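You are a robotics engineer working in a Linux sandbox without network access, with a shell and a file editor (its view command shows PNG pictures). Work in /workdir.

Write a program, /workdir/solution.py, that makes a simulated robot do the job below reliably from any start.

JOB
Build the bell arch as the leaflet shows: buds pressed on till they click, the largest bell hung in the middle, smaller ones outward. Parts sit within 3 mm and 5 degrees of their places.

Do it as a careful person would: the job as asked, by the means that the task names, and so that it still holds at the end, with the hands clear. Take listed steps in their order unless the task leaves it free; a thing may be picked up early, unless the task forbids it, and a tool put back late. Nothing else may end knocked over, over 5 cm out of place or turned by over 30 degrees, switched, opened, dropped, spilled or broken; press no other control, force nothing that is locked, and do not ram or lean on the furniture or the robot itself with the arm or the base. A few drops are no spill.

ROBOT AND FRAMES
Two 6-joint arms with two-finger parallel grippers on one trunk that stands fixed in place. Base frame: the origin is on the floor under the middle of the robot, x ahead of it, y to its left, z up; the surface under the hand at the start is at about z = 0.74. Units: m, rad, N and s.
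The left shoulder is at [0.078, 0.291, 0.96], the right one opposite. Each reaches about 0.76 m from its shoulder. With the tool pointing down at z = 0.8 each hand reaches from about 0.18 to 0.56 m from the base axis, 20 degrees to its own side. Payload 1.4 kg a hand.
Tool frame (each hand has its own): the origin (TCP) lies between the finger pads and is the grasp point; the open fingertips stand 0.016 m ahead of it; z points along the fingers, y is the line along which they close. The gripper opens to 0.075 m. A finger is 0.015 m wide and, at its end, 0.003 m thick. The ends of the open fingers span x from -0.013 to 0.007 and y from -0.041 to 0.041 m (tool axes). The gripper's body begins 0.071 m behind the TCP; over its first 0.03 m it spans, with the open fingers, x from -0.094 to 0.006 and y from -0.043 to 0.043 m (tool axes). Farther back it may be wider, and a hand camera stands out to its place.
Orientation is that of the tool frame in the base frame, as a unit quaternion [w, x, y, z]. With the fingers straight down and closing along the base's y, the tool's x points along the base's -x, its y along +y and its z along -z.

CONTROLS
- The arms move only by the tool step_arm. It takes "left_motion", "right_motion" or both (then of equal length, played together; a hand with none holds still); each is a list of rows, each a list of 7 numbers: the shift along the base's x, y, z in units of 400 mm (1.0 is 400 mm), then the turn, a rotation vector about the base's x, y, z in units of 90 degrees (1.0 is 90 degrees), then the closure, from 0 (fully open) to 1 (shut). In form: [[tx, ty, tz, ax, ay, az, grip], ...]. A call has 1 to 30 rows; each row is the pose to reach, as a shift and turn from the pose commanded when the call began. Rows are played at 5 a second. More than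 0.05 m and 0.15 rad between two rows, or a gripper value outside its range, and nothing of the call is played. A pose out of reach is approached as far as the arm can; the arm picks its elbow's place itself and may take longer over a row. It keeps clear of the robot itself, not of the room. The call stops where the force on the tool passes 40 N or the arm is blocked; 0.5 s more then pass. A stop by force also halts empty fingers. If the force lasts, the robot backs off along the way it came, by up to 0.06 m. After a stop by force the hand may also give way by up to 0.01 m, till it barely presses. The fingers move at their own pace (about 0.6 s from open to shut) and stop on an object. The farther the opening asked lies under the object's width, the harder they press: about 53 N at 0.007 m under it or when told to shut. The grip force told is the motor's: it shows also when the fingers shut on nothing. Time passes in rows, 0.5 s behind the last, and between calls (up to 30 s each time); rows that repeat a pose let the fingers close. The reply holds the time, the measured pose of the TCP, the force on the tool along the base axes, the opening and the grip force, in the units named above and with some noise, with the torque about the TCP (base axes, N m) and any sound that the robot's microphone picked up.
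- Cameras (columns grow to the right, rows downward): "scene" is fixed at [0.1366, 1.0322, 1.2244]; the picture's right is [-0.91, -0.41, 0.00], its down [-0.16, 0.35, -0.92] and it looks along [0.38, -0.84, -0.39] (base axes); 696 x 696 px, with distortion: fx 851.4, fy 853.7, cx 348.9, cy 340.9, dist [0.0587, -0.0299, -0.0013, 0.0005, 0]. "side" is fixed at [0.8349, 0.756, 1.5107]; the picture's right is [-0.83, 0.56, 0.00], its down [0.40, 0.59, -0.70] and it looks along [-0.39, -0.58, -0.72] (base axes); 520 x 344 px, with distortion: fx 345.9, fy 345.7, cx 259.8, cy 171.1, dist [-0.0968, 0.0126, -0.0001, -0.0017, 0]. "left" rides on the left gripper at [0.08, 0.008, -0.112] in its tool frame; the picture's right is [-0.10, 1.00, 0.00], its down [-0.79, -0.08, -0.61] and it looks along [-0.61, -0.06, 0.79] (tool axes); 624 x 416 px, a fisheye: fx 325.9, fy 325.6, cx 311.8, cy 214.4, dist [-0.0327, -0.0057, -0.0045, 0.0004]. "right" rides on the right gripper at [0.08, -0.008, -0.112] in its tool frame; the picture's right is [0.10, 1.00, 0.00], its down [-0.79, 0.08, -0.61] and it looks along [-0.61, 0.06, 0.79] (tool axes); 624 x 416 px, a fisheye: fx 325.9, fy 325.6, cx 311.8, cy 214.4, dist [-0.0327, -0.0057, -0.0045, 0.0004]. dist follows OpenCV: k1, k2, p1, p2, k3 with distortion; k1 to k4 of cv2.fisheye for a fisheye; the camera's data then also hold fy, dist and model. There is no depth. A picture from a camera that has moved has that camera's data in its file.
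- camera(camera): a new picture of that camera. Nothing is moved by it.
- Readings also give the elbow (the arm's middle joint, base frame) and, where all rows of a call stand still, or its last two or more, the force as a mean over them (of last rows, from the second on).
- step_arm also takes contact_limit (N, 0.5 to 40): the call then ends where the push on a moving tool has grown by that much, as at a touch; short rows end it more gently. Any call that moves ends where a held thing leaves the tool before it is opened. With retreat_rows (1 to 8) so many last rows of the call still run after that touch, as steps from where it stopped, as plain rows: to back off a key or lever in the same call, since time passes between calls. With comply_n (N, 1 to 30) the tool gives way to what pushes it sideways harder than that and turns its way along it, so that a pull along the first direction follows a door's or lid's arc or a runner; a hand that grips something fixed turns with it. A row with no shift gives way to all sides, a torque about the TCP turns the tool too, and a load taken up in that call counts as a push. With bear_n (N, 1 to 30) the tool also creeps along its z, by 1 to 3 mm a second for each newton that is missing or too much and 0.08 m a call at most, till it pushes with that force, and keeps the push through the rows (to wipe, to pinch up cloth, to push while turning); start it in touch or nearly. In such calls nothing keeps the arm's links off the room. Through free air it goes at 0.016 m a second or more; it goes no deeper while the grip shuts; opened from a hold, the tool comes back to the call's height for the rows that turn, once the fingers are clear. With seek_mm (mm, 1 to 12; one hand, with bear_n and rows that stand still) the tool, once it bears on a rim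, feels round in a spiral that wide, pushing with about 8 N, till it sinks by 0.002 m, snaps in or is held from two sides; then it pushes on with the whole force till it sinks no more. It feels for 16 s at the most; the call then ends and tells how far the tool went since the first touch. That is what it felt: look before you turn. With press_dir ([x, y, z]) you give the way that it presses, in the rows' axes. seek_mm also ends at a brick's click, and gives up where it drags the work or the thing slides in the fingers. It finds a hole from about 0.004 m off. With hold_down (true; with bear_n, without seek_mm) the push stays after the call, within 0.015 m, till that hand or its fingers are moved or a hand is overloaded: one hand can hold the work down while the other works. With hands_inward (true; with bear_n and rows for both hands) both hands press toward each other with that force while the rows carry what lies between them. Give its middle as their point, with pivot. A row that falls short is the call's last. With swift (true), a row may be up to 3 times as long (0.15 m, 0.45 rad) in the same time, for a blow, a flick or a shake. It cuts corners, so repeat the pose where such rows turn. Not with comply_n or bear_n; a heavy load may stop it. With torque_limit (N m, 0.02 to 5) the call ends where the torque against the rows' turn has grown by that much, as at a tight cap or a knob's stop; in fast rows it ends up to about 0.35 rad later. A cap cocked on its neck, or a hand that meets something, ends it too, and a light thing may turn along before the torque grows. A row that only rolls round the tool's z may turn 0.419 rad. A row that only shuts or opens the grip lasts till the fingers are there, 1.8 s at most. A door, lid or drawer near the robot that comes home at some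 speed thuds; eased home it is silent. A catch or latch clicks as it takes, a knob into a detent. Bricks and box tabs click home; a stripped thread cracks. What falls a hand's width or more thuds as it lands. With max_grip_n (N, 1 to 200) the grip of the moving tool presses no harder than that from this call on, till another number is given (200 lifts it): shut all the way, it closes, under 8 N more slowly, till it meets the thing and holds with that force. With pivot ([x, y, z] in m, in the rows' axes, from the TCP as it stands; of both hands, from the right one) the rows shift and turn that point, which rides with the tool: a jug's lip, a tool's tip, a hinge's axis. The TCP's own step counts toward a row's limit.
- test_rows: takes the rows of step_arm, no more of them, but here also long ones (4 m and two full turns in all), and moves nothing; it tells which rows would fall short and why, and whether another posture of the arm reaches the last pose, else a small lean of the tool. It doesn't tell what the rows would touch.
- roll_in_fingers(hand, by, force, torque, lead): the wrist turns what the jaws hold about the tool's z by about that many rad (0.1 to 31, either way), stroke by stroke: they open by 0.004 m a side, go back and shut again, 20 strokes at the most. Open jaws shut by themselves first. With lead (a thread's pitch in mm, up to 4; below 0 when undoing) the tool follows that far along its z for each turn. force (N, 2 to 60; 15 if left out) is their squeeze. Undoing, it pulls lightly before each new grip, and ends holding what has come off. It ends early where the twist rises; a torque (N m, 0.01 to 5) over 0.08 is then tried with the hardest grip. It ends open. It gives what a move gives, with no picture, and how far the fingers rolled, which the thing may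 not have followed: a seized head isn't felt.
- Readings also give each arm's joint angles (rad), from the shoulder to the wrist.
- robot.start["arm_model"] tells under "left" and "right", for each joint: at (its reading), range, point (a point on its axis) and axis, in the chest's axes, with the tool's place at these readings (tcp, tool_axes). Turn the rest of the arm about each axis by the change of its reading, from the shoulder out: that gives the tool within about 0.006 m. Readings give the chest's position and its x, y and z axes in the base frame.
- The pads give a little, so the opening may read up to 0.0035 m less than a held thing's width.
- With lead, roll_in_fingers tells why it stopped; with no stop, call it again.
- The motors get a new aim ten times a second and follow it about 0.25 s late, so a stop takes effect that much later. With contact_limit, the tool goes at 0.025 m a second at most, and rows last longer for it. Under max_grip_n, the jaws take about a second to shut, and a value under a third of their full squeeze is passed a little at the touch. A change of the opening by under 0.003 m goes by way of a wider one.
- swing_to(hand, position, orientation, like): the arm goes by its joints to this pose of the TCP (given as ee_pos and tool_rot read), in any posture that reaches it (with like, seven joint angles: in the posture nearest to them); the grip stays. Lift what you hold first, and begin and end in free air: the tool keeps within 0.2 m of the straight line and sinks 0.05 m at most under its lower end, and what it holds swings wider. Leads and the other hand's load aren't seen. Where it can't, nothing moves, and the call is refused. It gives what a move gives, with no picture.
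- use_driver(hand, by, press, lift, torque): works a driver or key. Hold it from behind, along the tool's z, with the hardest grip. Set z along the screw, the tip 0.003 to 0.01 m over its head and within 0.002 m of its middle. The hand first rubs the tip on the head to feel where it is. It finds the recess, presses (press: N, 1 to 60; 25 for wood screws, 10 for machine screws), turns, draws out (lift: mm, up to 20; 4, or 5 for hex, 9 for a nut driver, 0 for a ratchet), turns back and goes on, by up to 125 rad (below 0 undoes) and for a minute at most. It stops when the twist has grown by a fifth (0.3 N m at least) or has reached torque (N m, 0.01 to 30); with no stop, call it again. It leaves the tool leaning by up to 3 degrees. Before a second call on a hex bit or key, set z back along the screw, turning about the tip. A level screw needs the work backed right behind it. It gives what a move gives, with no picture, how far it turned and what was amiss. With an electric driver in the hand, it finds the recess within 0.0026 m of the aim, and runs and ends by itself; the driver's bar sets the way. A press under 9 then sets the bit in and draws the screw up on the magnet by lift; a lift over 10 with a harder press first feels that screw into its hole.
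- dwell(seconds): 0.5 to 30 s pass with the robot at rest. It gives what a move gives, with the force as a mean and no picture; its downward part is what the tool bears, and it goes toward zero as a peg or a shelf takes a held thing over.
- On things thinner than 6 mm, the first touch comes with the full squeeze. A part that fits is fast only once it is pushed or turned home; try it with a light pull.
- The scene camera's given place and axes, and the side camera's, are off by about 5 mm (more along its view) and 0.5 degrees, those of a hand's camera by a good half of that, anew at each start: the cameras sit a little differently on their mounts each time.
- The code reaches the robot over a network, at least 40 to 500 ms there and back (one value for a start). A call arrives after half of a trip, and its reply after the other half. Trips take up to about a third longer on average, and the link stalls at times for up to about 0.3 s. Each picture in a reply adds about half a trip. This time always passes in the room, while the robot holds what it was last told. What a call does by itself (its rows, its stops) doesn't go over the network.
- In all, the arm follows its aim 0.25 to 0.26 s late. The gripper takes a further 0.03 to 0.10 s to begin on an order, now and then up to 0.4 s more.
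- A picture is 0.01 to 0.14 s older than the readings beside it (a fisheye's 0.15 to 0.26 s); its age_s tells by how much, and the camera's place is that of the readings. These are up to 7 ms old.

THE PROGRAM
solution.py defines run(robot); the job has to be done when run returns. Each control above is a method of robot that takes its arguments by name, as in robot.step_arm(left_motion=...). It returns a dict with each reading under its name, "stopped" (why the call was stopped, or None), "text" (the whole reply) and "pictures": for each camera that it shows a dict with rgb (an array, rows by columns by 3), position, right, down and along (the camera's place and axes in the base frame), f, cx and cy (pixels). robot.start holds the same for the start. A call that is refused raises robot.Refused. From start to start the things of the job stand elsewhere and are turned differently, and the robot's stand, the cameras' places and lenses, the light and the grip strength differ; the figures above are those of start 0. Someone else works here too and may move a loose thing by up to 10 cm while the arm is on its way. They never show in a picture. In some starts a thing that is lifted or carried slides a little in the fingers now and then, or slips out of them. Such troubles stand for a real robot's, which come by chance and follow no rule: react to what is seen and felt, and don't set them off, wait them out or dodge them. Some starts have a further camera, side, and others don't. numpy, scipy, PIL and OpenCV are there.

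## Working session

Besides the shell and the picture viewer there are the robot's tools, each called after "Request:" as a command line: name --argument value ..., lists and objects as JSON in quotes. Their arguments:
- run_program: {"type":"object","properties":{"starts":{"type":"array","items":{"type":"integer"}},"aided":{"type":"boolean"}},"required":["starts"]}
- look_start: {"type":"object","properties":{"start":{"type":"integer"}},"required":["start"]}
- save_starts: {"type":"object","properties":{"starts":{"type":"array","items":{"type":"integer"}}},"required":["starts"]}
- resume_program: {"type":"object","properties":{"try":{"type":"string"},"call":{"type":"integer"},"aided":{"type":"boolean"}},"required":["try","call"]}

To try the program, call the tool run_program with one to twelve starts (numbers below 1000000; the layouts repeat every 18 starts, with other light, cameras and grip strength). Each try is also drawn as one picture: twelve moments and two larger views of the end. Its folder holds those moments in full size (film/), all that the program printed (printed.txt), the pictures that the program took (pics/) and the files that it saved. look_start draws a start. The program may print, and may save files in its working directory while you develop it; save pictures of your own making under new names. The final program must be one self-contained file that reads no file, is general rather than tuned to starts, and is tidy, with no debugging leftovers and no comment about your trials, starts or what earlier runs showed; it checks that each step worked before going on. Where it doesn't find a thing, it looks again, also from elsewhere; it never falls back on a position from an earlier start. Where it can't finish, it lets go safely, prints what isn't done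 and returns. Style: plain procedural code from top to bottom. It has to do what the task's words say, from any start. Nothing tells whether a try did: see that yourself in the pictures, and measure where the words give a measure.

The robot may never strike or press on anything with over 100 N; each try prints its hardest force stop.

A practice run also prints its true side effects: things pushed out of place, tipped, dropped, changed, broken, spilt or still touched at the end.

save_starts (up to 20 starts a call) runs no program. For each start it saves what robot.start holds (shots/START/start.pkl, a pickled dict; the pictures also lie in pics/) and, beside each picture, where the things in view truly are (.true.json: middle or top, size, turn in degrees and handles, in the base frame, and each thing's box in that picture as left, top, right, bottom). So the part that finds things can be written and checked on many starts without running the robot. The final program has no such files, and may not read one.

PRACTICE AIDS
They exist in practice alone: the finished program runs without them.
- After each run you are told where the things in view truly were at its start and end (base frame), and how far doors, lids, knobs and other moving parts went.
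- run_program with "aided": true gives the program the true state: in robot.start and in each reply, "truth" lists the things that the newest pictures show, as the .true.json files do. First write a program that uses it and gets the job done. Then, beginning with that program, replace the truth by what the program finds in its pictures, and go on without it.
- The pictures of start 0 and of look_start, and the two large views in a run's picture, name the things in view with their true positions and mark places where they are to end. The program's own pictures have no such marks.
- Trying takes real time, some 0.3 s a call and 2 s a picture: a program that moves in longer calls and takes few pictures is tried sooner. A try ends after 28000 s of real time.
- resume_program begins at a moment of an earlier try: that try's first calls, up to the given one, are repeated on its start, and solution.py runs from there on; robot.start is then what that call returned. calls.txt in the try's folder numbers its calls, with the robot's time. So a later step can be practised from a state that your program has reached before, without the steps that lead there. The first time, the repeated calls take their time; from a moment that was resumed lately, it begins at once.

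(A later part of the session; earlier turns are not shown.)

```bash
cd /workdir && cat src/30_paths.py src/40_fit.py
```

```text
# ---------------------------------------------------------------- clearance and paths

def finger_balls():
    rows = [(13, (-2, 4), 3), (6, (-8, 3), 3.5), (-2, (-14, -5, 3), 4), (-15, (-27, -14, 0), 6),
            (-30, (-45, -30, -15, -2), 9), (-50, (-84, -65, -45, -25, -6), 12)]
    return np.array([(x, r, z, r) for z, xs, r in rows for x in xs]) * MM


FINGER_BALLS = finger_balls()
HAND_BALLS = np.array([(x, y, -82, 18) for x in (-79, -45, -10) for y in (-27, 0, 27)]
                      + [(-44, 0, z, 33) for z in (-110, -140, -170, -200)]
                      + [(x, 0, -120, 9) for x in (0, 15, 30, 45, 60)] + [(88, 0, -120, 21)]) * MM


def arm_balls(arm, q, opening, load=None):
    """Balls (x, y, z, radius) that cover the arm, for an array of postures. load: balls in the tool frame."""
    shoulder, elbow, fourth, wrist, B, T = links(arm.base, q)
    local = np.vstack([FINGER_BALLS, FINGER_BALLS * [1, -1, 1, 1], HAND_BALLS] + ([] if load is None else [load]))
    spread = np.sign(local[:, 1]) * (np.arange(len(local)) < 2 * len(FINGER_BALLS)) * np.reshape(opening, (-1, 1)) / 2
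    centres = [local[:, :3] @ T[:, :3, :3].transpose(0, 2, 1) + T[:, None, :3, 3] + spread[..., None] * T[:, None, :3, 1]]
    radii = [local[:, 3]]
    for a, b, shares, radius in ((shoulder, elbow, (0.6, 0.8, 1.0), 0.045), (elbow, fourth, (0.25, 0.5, 0.75, 1.0), 0.04),
                                 (wrist, wrist + B[:, :, 0], (0.07,), 0.043)):
        centres.append(a[:, None] + np.array(shares)[:, None] * (b - a)[:, None])
        radii.append(np.full(len(shares), radius))
    return np.concatenate(centres, 1), np.concatenate(radii)


def solid(T, centre, half, radius=0.0):
    """A box (three half sizes) or an upright cylinder (radius, half height), grown by radius and given in the frame T."""
    return T[:3, :3], apply(T, centre), np.asarray(half, float), radius


def gaps(centres, radii, solids, horizon=0.03):
    """The least distance, up to horizon, between any ball and any solid, for each posture."""
    least, radii = np.full(len(centres), horizon), np.broadcast_to(radii, centres.shape[1]).astype(np.float32)
    points = np.ascontiguousarray(centres.T, np.float32)
    low, high = (points.min(2, initial=9) - radii - horizon).T, (points.max(2, initial=-9) + radii + horizon).T
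    for R, centre, half, radius in solids:
        reach = np.abs(R) @ half[[0, -2, -1]] + radius
        near = np.all((centre + reach > low) & (centre - reach < high), 1)
        if near.any():
            x, y, z = np.abs(np.tensordot(np.float32(R.T), points[:, near] - np.float32(centre)[:, None, None], 1))
            out = np.array([x, y, z] if len(half) == 3 else [np.sqrt(x * x + y * y), z]) - np.float32(half)[:, None, None]
            distance = np.sqrt((np.maximum(out, 0) ** 2).sum(0)) + np.minimum(out.max(0), 0)
            least = np.minimum(least, (distance - radii[near, None]).min(0) - radius)
    return least


def fixed_solids(hand):
    """The robot's own stand and mast, and the foot of this arm."""
    base = frame()
    return [solid(base, (0, 0, 0.835), (0.162, 0.48, 0.03)),
            solid(base, (-0.07, 0, 1.2), (0, 0, 0.4), 0.05),
            solid(arm_base(hand), (0, 0, -0.04), (0, 0, 0.04), 0.05)]


def joint_line(a, b, step=0.03):
    count = int(np.ceil(np.abs((b - a) * [1.5, 1.5, 1.3, 0.9, 0.8, 0.5]).max() / step)) + 1
    return np.linspace(a, b, max(count, 2))


def plan_path(arm, start, goal, solids, opening, load=None, margin=0.025):
    """Corner postures of a clear way from start to goal, or None. Near its ends it may pass as close as they lie."""
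    ends = np.array([start, goal])
    end_room = np.minimum(gaps(*arm_balls(arm, ends, opening, load), solids) - 0.002, margin)
    end_tcp = tool_pose(arm.base, ends)[:, :3, 3]

    def free(a, b):
        q = joint_line(a, b)
        away = np.linalg.norm(tool_pose(arm.base, q)[:, None, :3, 3] - end_tcp, axis=-1)
        need = np.minimum((end_room + 0.25 * away).min(1), margin)
        return np.all(gaps(*arm_balls(arm, q, opening, load), solids) >= need)

    def raised(q):
        T = tool_pose(arm.base, q)
        inward = unit((arm.base - T)[:3, 3] * [1, 1, 0])
        shifts = [h * UP + back * inward for h in (0.06, 0.12, 0.2) for back in (0.0, 0.07)]
        options = solve_joints(arm.base, np.array([shifted(T, s) for s in shifts]))
        return [q] + [o for o in options if joint_room(arm, o) > 0 and free(q, o)]

    if free(start, goal):
        return [start, goal]
    pairs = sorted(((a, b) for bs in [raised(goal)] for a in raised(start) for b in bs),
                   key=lambda ab: np.abs(ab[0] - start).sum() + np.abs(ab[0] - ab[1]).sum() + np.abs(ab[1] - goal).sum())
    for a, b in pairs:
        if free(a, b):
            return [start, a, b, goal]
    rng = np.random.default_rng(0)
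    trees = [[[start]] + [[start, a] for a, _ in pairs[-1:]], [[goal]] + [[goal, b] for _, b in pairs[-1:]]]
    low, high = [-1.4, -0.7, 0.7, 0.0, -0.9, -1.9], [1.4, 0.9, 2.1, 1.5, 0.9, 1.9]
    for attempt in range(500):
        grow, other = trees[attempt % 2], trees[1 - attempt % 2]
        aim = rng.uniform(low, high)
        branch = min(grow, key=lambda way: np.linalg.norm(way[-1] - aim))
        aim = branch[-1] + (aim - branch[-1]) * rng.uniform(0.1, 0.6)
        if not free(branch[-1], aim):
            continue
        grow.append(branch + [aim])
        meet = min(other, key=lambda way: np.linalg.norm(way[-1] - aim))
        if free(aim, meet[-1]):
            way = (grow[-1] + meet[::-1])[::1 - 2 * (attempt % 2)]
            short = [0]
            while short[-1] < len(way) - 1:
                short.append(next(k for k in range(len(way) - 1, short[-1], -1)
                                  if k == short[-1] + 1 or free(way[short[-1]], way[k])))
            return [way[k] for k in short]
    return None


def timed(arm, corners, speed=1.0):
    """One posture for each row along the corners, slower at every corner."""
    rows = []
    for a, b in zip(corners[:-1], corners[1:]):
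        if np.abs(b - a).max() < 1e-6:
            continue
        q = joint_line(a, b)
        T = tool_pose(arm.base, q)
        shift = np.linalg.norm(np.diff(T[:, :3, 3], axis=0), axis=1)
        swing = np.linalg.norm(rotvec(T[1:, :3, :3] @ T[:-1, :3, :3].transpose(0, 2, 1)), axis=1)
        length = np.r_[0, np.cumsum(np.maximum(np.maximum(shift / 0.042, swing / 0.135), np.abs(q[1] - q[0]).max() / 0.16))]
        steps = np.r_[0.5, np.ones(max(int(np.ceil(length[-1] / speed - 1)), 0)), 0.5]
        share = np.interp(np.cumsum(steps) / steps.sum() * length[-1], length, np.linspace(0, 1, len(q)))
        rows += list(a + share[:, None] * (b - a)) + [b]
    return rows


# ---------------------------------------------------------------- pictures and fitting shapes to them

def project(lens, points):
    """Pixels of points given in a camera's own frame."""
    x, y, z = np.moveaxis(points, -1, 0)
    k = lens["dist"]
    if lens["model"] == "fisheye":
        radius = np.hypot(x, y) + 1e-12
        angle = np.minimum(np.arctan2(radius, z), 1.4)
        scale = angle * np.polyval([k[3], k[2], k[1], k[0], 1], angle ** 2) / radius
        u, v = scale * x, scale * y
    else:
        z = np.maximum(z, np.hypot(x, y) + 1e-9)
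        x, y = x / z, y / z
        square = x * x + y * y
        scale = np.polyval([k[4], k[1], k[0], 1], square)
        u = x * scale + 2 * k[2] * x * y + k[3] * (square + 2 * x * x)
        v = y * scale + k[2] * (square + 2 * y * y) + 2 * k[3] * x * y
    return np.stack([lens["f"] * u + lens["cx"], lens["fy"] * v + lens["cy"]], -1)


def pixel_ray(lens, pixel):
    """The direction, in a fisheye camera's frame, that a pixel looks along."""
    K = np.array([[lens["f"], 0, lens["cx"]], [0, lens["fy"], lens["cy"]], [0, 0, 1]])
    return unit(np.r_[cv2.fisheye.undistortPoints(np.array([[pixel]], float), K, np.array(lens["dist"][:4], float)).ravel(), 1])


def camera_pose(picture):
    u, _, v = np.linalg.svd(np.array([picture["right"], picture["down"], picture["along"]]).T)
    return frame(u @ v, picture["position"])


def sigmoid(x):
    return 0.5 + 0.5 * np.tanh(x / 2)


def make_view(picture, cast=(1.0, 1.0, 1.0)):
    """A picture with maps of how much each pixel looks like brass, felt and wood."""
    rgb = picture["rgb"].astype(np.float32) / np.float32(cast)
    logs = np.log(cv2.GaussianBlur(rgb, (0, 0), 0.9) + 4)
    red, yellow = logs[..., 0] - logs[..., 1], logs[..., 1] - logs[..., 2]
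    brass = sigmoid((yellow - 1.1 * red - 0.16) / 0.05) * sigmoid((yellow - 0.2) / 0.05)
    felt = sigmoid((-0.02 - red - yellow) / 0.04)
    wood = sigmoid((red - 0.07) / 0.03) * (1 - brass)
    rosewood = wood * sigmoid((0.8 * red - yellow) / 0.04)
    rows, columns = np.indices(red.shape)
    usable = np.zeros(red.shape, bool)
    usable[3:-3, 3:-3] = True
    if picture["model"] == "fisheye":
        usable &= (np.hypot(columns - picture["cx"], rows - picture["cy"]) < 0.97 * picture["f"]) & (rows < picture["cy"] + 0.28 * picture["f"])
    return {"lens": {key: picture[key] for key in ("f", "fy", "cx", "cy", "dist", "model")}, "T": camera_pose(picture),
            "rgb": cv2.GaussianBlur(rgb, (0, 0), 0.5), "stuff": np.dstack([wood, brass, felt]), "rosewood": rosewood, "usable": usable}


def pick(image, pixels):
    u, v = np.moveaxis(np.round(pixels).astype(int), -1, 0)
    return image[np.clip(v, 0, image.shape[0] - 1), np.clip(u, 0, image.shape[1] - 1)]


def in_picture(view, pixels):
    return pick(view["usable"], pixels)


def pixels_of(view, points):
    return project(view["lens"], apply(inverse(view["T"]), points))


def sample(image, pixels):
    pixels = pixels.astype(np.float32)
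    return cv2.remap(image, pixels[..., 0], pixels[..., 1], cv2.INTER_LINEAR, borderMode=cv2.BORDER_REPLICATE)


def outline(shape, eye):
    """Edge points of a shape as seen from eye, their outward normals and what lies inside them."""
    edges = shape["edges"]
    ray = edges[:, :3] - eye
    front_a, front_b = (ray * edges[:, 6:9]).sum(1) < 0, (ray * edges[:, 9:12]).sum(1) < 0
    stuff = np.where(front_a != front_b, edges[:, 15], np.where(front_a, edges[:, 16], -1))
    edges, ray = edges[stuff >= 0], ray[stuff >= 0]
    normal = unit(np.cross(edges[:, 3:6], ray))
    parts = [(edges[:, :3], normal * np.sign((normal * edges[:, 12:15]).sum(1, keepdims=True) + 1e-12), stuff[stuff >= 0])]
    radius, height, out, up, stuff = shape["cones"].T
    cosine = (out * radius + up * (height - eye[2])) / (out * np.hypot(eye[0], eye[1]) + 1e-12)
    seen = np.abs(cosine) < 1
    wires = shape["wires"]
    across = np.cross(wires[:, 3:6], unit(wires[:, :3] - eye))
    broad = np.linalg.norm(across, axis=1) > 0.35
    for side in (-1, 1):
        angle = np.arctan2(eye[1], eye[0]) + side * np.arccos(cosine[seen])
        way = np.c_[np.cos(angle), np.sin(angle)]
        parts.append((np.c_[way * radius[seen, None], height[seen]], np.c_[way * out[seen, None], up[seen]], stuff[seen]))
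        normal = side * unit(across[broad])
        parts.append((wires[broad, :3] + normal * wires[broad, 6:], normal, np.full(len(normal), BRASS)))
    points, normals, stuff = (np.concatenate(column) for column in zip(*parts))
    return points, normals, stuff.astype(int)


def hidden(points, shape, T, level):
    """Which points (camera frame) lie behind a shape at T: behind its core for level 2, or near it for level 1."""
    back = inverse(T)
    start = apply(back, points)
    length = np.linalg.norm(points, axis=1)
    way = (back[:3, 3] - start) / length[:, None] + 1e-9
    a, b = (shape["low"] - start) / way, (shape["high"] - start) / way
    enter, leave = np.maximum(np.minimum(a, b).max(1), 0.003 if level == 1 else 0.0015), np.minimum(np.maximum(a, b).min(1), length)
    result = leave > enter
    if result.any():
        steps = enter[result, None] + (leave - enter)[result, None] * np.linspace(0, 1, 40) ** 1.3
        cells = np.round((start[result, None] + steps[..., None] * way[result, None] - shape["low"]) / shape["cell"]).astype(int)
        result[result] = shape["grid"][tuple(np.moveaxis(np.clip(cells, 0, np.array(shape["grid"].shape) - 1), -1, 0))].max(1) >= level
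    return result


def visible_outline(view, shape, T, screens, spacing=3.0):
    """Evenly spaced outline points of a shape at T (camera frame) that the picture shows."""
    points, normals, stuff = outline(shape, inverse(T)[:3, 3])
    points, normals = apply(T, points), normals @ T[:3, :3].T
    pixels = project(view["lens"], points)
    keep = np.flatnonzero(in_picture(view, pixels) & (points[:, 2] > 0.02))
    if "grid" in shape:
        keep = keep[~hidden(points[keep], shape, T, 2)]
    cell = np.c_[pixels[keep] // spacing, normals[keep, :2] > 0] @ [1, 1e3, 1e6, 2e6]
    keep = keep[np.sort(np.unique(cell, return_index=True)[1])]
    for other, place in screens:
        keep = keep[~hidden(points[keep], other, place, 1)]
    return points[keep], normals[keep], stuff[keep], pixels[keep]


def measure(view, shape, T, screens, reach, spacing=3.0):
    """Search the picture across each outline point, up to reach pixels, for edges of the right kind."""
    points, normals, stuff, pixels = visible_outline(view, shape, T, screens, spacing)
    if len(points) < 4:
        return None
    way = unit(project(view["lens"], points + 1e-5 * np.cross(normals, unit(points))) - pixels)
    across = way[:, ::-1] * [1, -1]
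    gain = ((project(view["lens"], points + 1e-5 * normals) - pixels) * across).sum(1, keepdims=True) / 1e-5
    across, gain = across * np.sign(gain), np.abs(gain)
    steps = np.arange(-int(reach) - 3, int(reach) + 4)
    line = pixels[:, None] + steps[:, None] * across[:, None]
    rgb = sum(sample(view["rgb"], line + shift * way[:, None]) for shift in (-1.2, 0, 1.2)) / 3
    change = rgb[:, 3:-1] - rgb[:, 1:-3]
    mean = cv2.blur(rgb, (7, 1))[:, 2:-2] + 10
    level = np.linalg.norm(mean, axis=-1)
    light = (change * mean).sum(-1) / level ** 2
    hue = np.linalg.norm(change - light[..., None] * mean, axis=-1) / level
    contrast = np.hypot(light, 2.5 * hue)
    kinds = sample(view["stuff"], line)
    inside, outside = np.maximum(kinds[:, :-4], kinds[:, 1:-3]), kinds[:, 4:]
    gates = [inside[..., WOOD] * (1 - 0.3 * outside[..., WOOD]), inside[..., BRASS] * (1 - 0.8 * outside[..., BRASS]),
             inside[..., FELT] * (1 - outside[..., FELT]), light > 0,
             (1 - kinds[:, :-4, BRASS]) * np.where(light > 0, 1, 0.5), 0.6 * inside[..., WOOD] * outside[..., WOOD],
             (1 - inside[..., WOOD]) * outside[..., WOOD] * (light < 0)]
    gate = np.stack(gates)[stuff, np.arange(len(stuff))]
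    before, here, after = ((contrast * level)[:, k:k + len(steps) - 6] for k in range(3))
    strength = (here >= before) * (here > after) * (contrast ** 2 / (contrast ** 2 + 0.12 ** 2) * (0.1 + 0.9 * gate))[:, 1:-1]
    strength *= in_picture(view, line[:, 3:-3])
    offset = steps[3:-3] + 0.5 * (before - after) / np.minimum(before - 2 * here + after, -1e-6)
    best = np.argsort(-strength, axis=1)[:, :5]
    return {"offset": np.take_along_axis(offset, best, 1), "strength": np.take_along_axis(strength, best, 1), "stuff": stuff,
            "slope": gain * np.c_[normals, np.cross(points, normals)], "pixels": pixels, "across": across, "points": points}


def support(found, shift, width):
    """How well the edges that were found agree with the outline shifted by so many pixels."""
    return found["strength"] * np.exp(-0.5 * np.minimum(((found["offset"] - shift[..., None]) / width) ** 2, 60))


def fit(targets, place, spread, start=None, reaches=(10, 4, 2), guesses=0, spacing=3.0):
    """Find the numbers x for which the shapes, at place(x) in their cameras' frames, lie on the pictures' edges.

    targets lists (view, shape, screens), and spread says how far from zero each number is expected to lie.
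    Returns x, the share of the outline that was matched, the number of outline points and x's uncertainty.
    """
    spread = np.asarray(spread, float)
    x = np.zeros(len(spread)) if start is None else np.array(start, float)
    result = {"x": x, "match": 0.0, "count": 0, "doubt": spread}
    for stage, reach in enumerate(reaches):
        poses = np.array(place(x))
        moves = np.array([place(x + step) for step in np.diag(spread * 1e-3)]) @ inverse(poses)
        twists = np.concatenate([moves[..., :3, 3], moves[..., [2, 0, 1], [1, 2, 0]]], -1) * 1e3
        seen = [(k, measure(view, shape, poses[k], screens, reach, spacing)) for k, (view, shape, screens) in enumerate(targets)]
        seen = [(k, m) for k, m in seen if m is not None]
        if not seen:
            return dict(result, match=0.0, count=0)
        slope = np.vstack([m["slope"] @ twists[:, k].T for k, m in seen])
        found = {key: np.concatenate([m[key] for _, m in seen]) for key in ("offset", "strength", "stuff")}
        here, step, width = x / spread, np.zeros(len(x)), max(reach / 2.5, 0.8)
        if guesses and stage == 0:
            trials = np.random.default_rng(0).normal(size=(guesses, len(x)))
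            trials *= np.minimum(1, 0.6 * reach / np.sqrt(((trials @ slope.T) ** 2).mean(1) + 1e-9))[:, None]
            trials[0] = 0
            width = max(reach / 5, 1.0)
            merit = np.log(0.1 + support(found, trials @ slope.T, width).sum(-1)).sum(1) - 0.5 * ((here + trials) ** 2).sum(1)
            step = trials[np.argmax(merit)]
        for width in np.geomspace(width, max(reach / 6, 0.7), 8):
            weights = support(found, slope @ step, width)
            total = weights.sum(1)
            trust = total / (total + 0.15) / (0.5 + 0.5 * width ** 2)
            aim = (weights * found["offset"]).sum(1) / (total + 1e-30)
            stiffness = slope.T @ (trust[:, None] * slope) + np.eye(len(x))
            step = np.linalg.solve(stiffness, slope.T @ (trust * aim) - here)
        x = x + step * spread
        matched = support(found, slope @ step, 1.0).max(1)[found["stuff"] != CREASE]
        result = {"x": x, "match": float(matched.mean()) if len(matched) else 0.0, "count": len(matched),
                  "doubt": spread * np.sqrt(np.diag(np.linalg.inv(stiffness)))}
    return result


def nudged(T, x, pivot=(0.0, 0.0, 0.0)):
    """T shifted by x[:3] and turned by x[3:6] about its own point pivot, along the axes that T is given in."""
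    R, centre = rotation(x[3:6]), apply(T, pivot)
    return frame(R @ T[:3, :3], centre + x[:3] + R @ (T[:3, 3] - centre))
```

```bash
cd /workdir && cat src/50_arm.py src/60_look.py
```

```text
# ---------------------------------------------------------------- driving an arm
# A joint rests short of its command by its friction, and its link lies off its reading by an offset,
# by a sag under the arm's weight and by the play of its gear. The readings are true near the ready posture.
# Shoulder and elbow stick and then jump, so fine corrections are left to the other joints.

FRICTION, DROOP = np.array([0.33, 1.2, 1.0, 0.8, 0.7, 0.7]) * DEG, np.array([0, -0.1, -0.15, -0.2, 0, 0]) * DEG
SCATTER, RESTING_LAG = np.array([0.12, 0.35, 0.3, 0.12, 0.08, 0.15]) * DEG, FRICTION * [2, 0.75, 0.75, 2, 2, 2]
GEAR_PLAY = np.array([0.15, 0.03, 0.05, 0.06, 0.08, 0.08]) * DEG
USUAL_OFFSETS, USUAL_SAG = np.array([0, 0.21, -0.1, -0.87, 0, 0]) * DEG, np.array([0, 0.03, 0.24, 0.25, 0.8, 0]) * DEG
READY = solve_joints(frame(), frame(TOOL_DOWN, (0.24, 0, 0.02)))
ERROR_SPREAD = np.r_[np.array([0.4, 0.25, 0.5, 3, 1.2, 2.2]) * DEG, 1.3 * MM, 1.0 * MM, 0.6 * MM, 0.3 * DEG, 1.0 * DEG]
FULL_OPENING, TCP = 0.075, np.zeros(3)


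def slopes(base, q, point=TCP):
    """How a point of the tool shifts and how the tool turns with each joint."""
    now, near = tool_pose(base, q), tool_pose(base, q + 1e-4 * np.eye(6))
    return np.c_[near[:, :3, :3] @ point + near[:, :3, 3] - apply(now, point), rotvec(near[:, :3, :3] @ now[:3, :3].T)].T / 1e-4


def misfit(T, aim, point=TCP):
    return np.r_[apply(aim, point) - apply(T, point), rotvec(aim[:3, :3] @ T[:3, :3].T)]


def read_joints(reply, hand):
    """The joint angles, whose own readings are coarse, refined by the reading of the tool's pose."""
    q, s = reply[hand + "_joint angles"], SIDE[hand]
    q = np.array([-s * q[0], q[1], q[3], q[4], s * (q[5] - np.pi / 2), s * q[6]])
    T = frame(Rotation.from_quat(np.roll(reply[hand + "_tool_rot"], -1)).as_matrix(), reply[hand + "_ee_pos"])
    weights = np.repeat([12.0, 1.0], 3)
    slope = weights[:, None] * slopes(arm_base(hand), q)
    return q + np.linalg.solve(slope.T @ slope + np.eye(6), slope.T @ (weights * misfit(tool_pose(arm_base(hand), q), T)))


def with_errors(arm, errors):
    """A copy of the arm with these joint offsets, shift of the base and extra sag of the wrist."""
    shift = (tool_pose(frame(), READY) - tool_pose(frame(), READY + errors[:6]))[:3, 3] + errors[6:9] + 0.0052 * UP
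    base = frame(turn(1, -1.0 * DEG), arm_base(arm.hand)[:3, 3] + shift)
    return SimpleNamespace(**dict(vars(arm), base=base, offsets=USUAL_OFFSETS + errors[:6], sag=USUAL_SAG + np.r_[0, 0, 0, errors[9:], 0]))


def new_arm(reply, hand):
    read, picture = read_joints(reply, hand), reply["pictures"][hand]
    grey = picture["rgb"][360:400, 260:360].mean((0, 1))
    mount = inverse(tool_pose(arm_base(hand), read)) @ camera_pose(picture)
    arm = SimpleNamespace(hand=hand, cast=grey / grey.mean(), mount=mount, read=read, command=read, side=np.zeros(6),
                          asked=FULL_OPENING, opening=reply[hand + "_gripper_width"], force=np.zeros(3), heard="", held=None)
    return with_errors(arm, np.zeros(len(ERROR_SPREAD)))


def link_angles(arm, read, side):
    return read + arm.offsets + arm.sag * gravity_torques(read) - GEAR_PLAY * side


def posture(arm):
    return link_angles(arm, arm.read, arm.side)


def pose(arm):
    return tool_pose(arm.base, posture(arm))


def play_side(side, change):
    return np.clip(side + change / GEAR_PLAY, -1, 1)


def commands(arm, postures, touching):
    """The joint commands under which the links pass through these postures, none too far from the one before."""
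    start, side, lag = posture(arm), arm.side, arm.command - arm.read - DROOP
    aims, before, lead = [arm.command], start, np.clip(lag, -RESTING_LAG, RESTING_LAG)
    for q in postures:
        way = np.sign(q - before) * (np.abs(q - before) > 0.02 * DEG)
        kept = (way * lag > 0.5 * FRICTION) * (1.0 if touching else np.exp(-np.abs(q - start) / (1.5 * DEG)))
        side, lead = np.where(way, way, side), np.where(way, kept * lag + (1 - kept) * way * FRICTION, lead)
        read, before = q, np.where(way, q, before)
        for _ in range(3):
            read = read + q - link_angles(arm, read, side)
        step = misfit(*tool_pose(frame(), [aims[-1], read + DROOP + lead]))
        count = int(max(np.linalg.norm(step[:3]) / 0.046, np.linalg.norm(step[3:]) / 0.142)) + 1
        aims += list(np.linspace(aims[-1], read + DROOP + lead, count + 1)[1:])
    return np.array(aims[1:])


def motion_rows(arm, aims):
    start, T = tool_pose(frame(), arm.command), tool_pose(frame(), aims)
    return np.c_[(T[:, :3, 3] - start[:3, 3]) / 0.4, rotvec(T[:, :3, :3] @ start[:3, :3].T) / (np.pi / 2),
                 np.full(len(T), np.clip(1 - arm.asked / FULL_OPENING, 0, 1))].tolist()


def take_readings(arm, reply, aims, whole, touching):
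    """Follow the joints' friction and play through the commands that were played."""
    read = read_joints(reply, arm.hand)
    if not whole:
        aims = aims[:np.argmin(np.abs(aims - read).max(1))]
    guess, run = arm.read, np.zeros(6)
    for aim in aims - DROOP:
        change = np.clip(guess, aim - FRICTION, aim + FRICTION) - guess
        guess, run = guess + change, np.where(change * run < 0, 0, run) + change
        arm.side = play_side(arm.side, change)
    travelled = np.abs(run) > 2.5 * DEG
    arm.side = np.where(travelled, arm.side, play_side(arm.side, read - guess))
    lag = aims[-1] - read - DROOP if whole else np.zeros(6)
    if whole and not touching:
        lag = np.clip(lag + 0.2 * travelled * (np.sign(run) * FRICTION - lag), -2.5 * FRICTION, 2.5 * FRICTION)
    arm.read, arm.command, arm.opening = read, read + DROOP + lag, reply[arm.hand + "_gripper_width"]
    arm.force, arm.heard = np.array(reply[arm.hand + "_ft_force"]), arm.heard + " " + reply.get("heard", "")


def play(job, arm, postures, touching=False, **options):
    """Take the arm through these postures, one a row. False if it was stopped. When touching, it keeps up its push."""
    aims = commands(arm, postures, touching)
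    for first in range(0, len(aims), 30):
        reply = job.robot.step_arm(**{arm.hand + "_motion": motion_rows(arm, aims[first:first + 30])}, **options)
        whole = not reply["stopped"] and not any(" hand " in key for key in reply)
        take_readings(arm, reply, aims[first:first + 30], whole, touching or first + 30 < len(aims))
        if not whole:
            return False
    return True


def set_fingers(job, arm, opening, **options):
    arm.asked = opening
    return play(job, arm, [posture(arm)], **options)


def glide(job, arm, T, step=0.008, touching=False):
    """Take the tool to T in a straight line."""
    miss = misfit(pose(arm), T)
    count = int(max(np.linalg.norm(miss[:3]), 0.2 * np.linalg.norm(miss[3:])) / step) + 1
    rows = [q for q in solve_joints(arm.base, blend(pose(arm), T, np.r_[1:count + 1, count] / count)) if joint_room(arm, q) > -0.02]
    return play(job, arm, rows or [posture(arm)], touching)


def settle(job, arm, T, tolerance, points=(TCP,), hover=None):
    """Bring some points of the tool to where they lie in T, stirring as few joints as will do.

    With hover, they are to stay about so far above, on the arc that the shoulder alone will lower them along.
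    """
    for tolerance in tolerance * np.linspace(1, 2.5, 9 if tolerance < 0.001 else 4):
        q, miss, slope = posture(arm), [], []
        for point in points:
            weights, moves = np.diag([1, 1, 1, 0.03, 0.03, 0.03]), slopes(arm.base, q, point)
            if hover:
                weights[:3, 2] = np.r_[-moves[:2, 1] / moves[2, 1], 0.1]
            miss.append(weights @ misfit(pose(arm), T, point) + 0.1 * (hover or 0) * np.eye(6)[2])
            slope.append(weights @ moves)
        if all(np.linalg.norm(part[:3]) < tolerance and np.linalg.norm(part[3:]) < max(tolerance, 0.0007) for part in miss):
            return
        miss, slope = np.concatenate(miss), np.vstack(slope)
        best, change = np.linalg.norm(miss), None
        for joints in (list(some) for count in range(1, 7) for some in combinations(range(6), count)):
            steps = np.linalg.solve(slope[:, joints].T @ slope[:, joints] + 1e-5 * np.eye(len(joints)), slope[:, joints].T @ miss)
            left = np.linalg.norm(np.r_[miss - slope[:, joints] @ steps, 0.6 * (np.linalg.norm(slope, axis=0) * SCATTER)[joints]])
            if left < best:
                best, change = left, np.eye(6)[:, joints] @ steps
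        if change is None or not play(job, arm, timed(arm, [q, q + change], 0.5)):
            return


def height_over(arm, T, points):
    """How far the highest of some points of the tool is above where it lies in T."""
    return (apply(pose(arm), points) - apply(T, points))[:, 2].max()


def sink(job, arm, point, by):
    """Lower a point of the tool by the shoulder alone."""
    q = posture(arm)
    change = -np.eye(6)[1] * by / slopes(arm.base, q, point)[2, 1]
    return play(job, arm, q + np.array([0.3, 0.55, 0.8, 1, 1])[:, None] * change, touching=True)


# ---------------------------------------------------------------- looking, and finding the arms' errors

def other_arm(job, arm):
    return job.arms[HANDS[1 - HANDS.index(arm.hand)]]


def finger_places(mount, opening):
    return [inverse(mount) @ frame(p=(0, side * opening / 2, 0)) for side in (1, -1)]


def hand_view(job, arm, picture):
    """A hand's picture with the camera's true pose, the fingers that screen it, and the other arm masked out."""
    view = make_view(picture, arm.cast)
    view.update(hand=arm.hand, read=arm.read, side=arm.side, opening=arm.opening, T=pose(arm) @ arm.mount)
    view["fingers"] = list(zip((job.shapes["finger_a"], job.shapes["finger_b"]), finger_places(arm.mount, arm.opening)))
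    other = other_arm(job, arm)
    centres, radii = arm_balls(other, posture(other)[None], other.opening)
    mask = view["usable"].astype(np.uint8)
    for centre, radius in zip(apply(inverse(view["T"]), centres[0]), radii):
        if centre[2] > 0:
            size = 1.15 * picture["f"] * (radius + 0.008) / np.linalg.norm(centre)
            cv2.circle(mask, tuple(project(view["lens"], centre).astype(int).tolist()), int(size), 0, -1)
    view["usable"] = mask > 0
    for shape, T in view["fingers"]:
        cv2.fillConvexPoly(mask, cv2.convexHull(project(view["lens"], apply(T, shape["edges"][:, :3])).astype(np.int32)), 0)
    view["clear"] = cv2.erode(mask, np.ones((7, 7), np.uint8)) > 0
    return view


def take_view(job, arm):
    return hand_view(job, arm, job.robot.camera(camera=arm.hand)["pictures"][arm.hand])


def calibrate_mount(job, arm, views):
    """Where the camera sits on the hand, from the outline of the fingers."""
    targets = [(view, shape, []) for view in views for shape, _ in view["fingers"]]
    found = fit(targets, lambda x: [T for view in views for T in finger_places(nudged(arm.mount, x), view["opening"])],
                [0.003] * 3 + [0.005] * 3, reaches=(18, 8, 4, 2, 2), guesses=400)
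    arm.mount = nudged(arm.mount, found["x"])
    for view in views:
        view["fingers"] = [(shape, T) for (shape, _), T in zip(view["fingers"], finger_places(arm.mount, view["opening"]))]


GROUND_LOW, GROUND_CELL, GROUND_CELLS = np.array([0.1, -0.6]), 0.004, (190, 390)


def ground_points(height):
    x, y = GROUND_LOW[:, None, None] + GROUND_CELL * np.indices(GROUND_CELLS)
    return np.stack([x, y, np.broadcast_to(height, x.shape)], -1)


def votes(views, points, value):
    """The mean of value(view) at these points over the views that show them, nearer views counting more, and its weight."""
    total, weight = np.zeros(points.shape[:-1]), np.zeros(points.shape[:-1])
    for view in views:
        pixels = pixels_of(view, points)
        share = pick(view["clear"], pixels) * np.minimum(0.4 / np.linalg.norm(points - view["T"][:3, 3], axis=-1), 1.0) ** 3
        total, weight = total + share * pick(value(view), pixels), weight + share
    return total / (weight + 0.05), weight


def best_rectangles(image, half, yaws, border=0.02):
    """For each yaw, the score and place of the rectangle that stands out most from its border in a ground map."""
    reach = int((np.hypot(*half) + border) / GROUND_CELL) + 2
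    cells = np.moveaxis(np.indices((2 * reach + 1,) * 2) - reach, 0, -1) * GROUND_CELL
    results = []
    for yaw in yaws:
        out = (np.abs(cells @ turn(2, yaw)[:2, :2]) - half).max(-1)
        inside, ring = out < 0, (out >= 0) & (out < border)
        score = cv2.filter2D(image.astype(np.float32), -1, (inside / inside.sum() - ring / ring.sum()).astype(np.float32),
                             borderType=cv2.BORDER_CONSTANT)
        spot = np.array(np.unravel_index(np.argmax(score), score.shape))
        results.append((score.max(), *(GROUND_LOW + GROUND_CELL * spot), yaw))
    return sorted(results, reverse=True)


def calibrate_arms(job, views):
    """The board's place and both arms' errors, from the outline of the felt in all views."""
    felt, _ = votes(views, ground_points(FELT_TOP), lambda view: view["stuff"][..., FELT])
    _, x0, y0, yaw0 = best_rectangles(felt, np.array(FELT_HALF) * MM, np.arange(-30, 31, 3) * DEG, 0.04)[0]

    def arms(x):
        return {hand: with_errors(job.arms[hand], errors) for hand, errors in zip(HANDS, x[3:].reshape(2, -1))}

    def cameras(arms):
        return np.array([tool_pose(arm.base, link_angles(arm, view["read"], view["side"])) @ arm.mount
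                         for view in views for arm in [arms[view["hand"]]]])

    def board(x):
        return flat_frame(x0 + x[0], y0 + x[1], FELT_TOP, yaw0 + x[2])

    targets = [(view, job.shapes["board"], view["fingers"]) for view in views]
    found = fit(targets, lambda x: inverse(cameras(arms(x))) @ board(x), 0.3 * np.r_[0.03, 0.03, 0.1, ERROR_SPREAD, ERROR_SPREAD],
                reaches=(60, 40, 20, 10, 5, 3), spacing=8.0)
    job.arms, job.board = arms(found["x"]), board(found["x"])
    for view, T in zip(views, cameras(job.arms)):
        view["T"] = T
    return found["match"]
```

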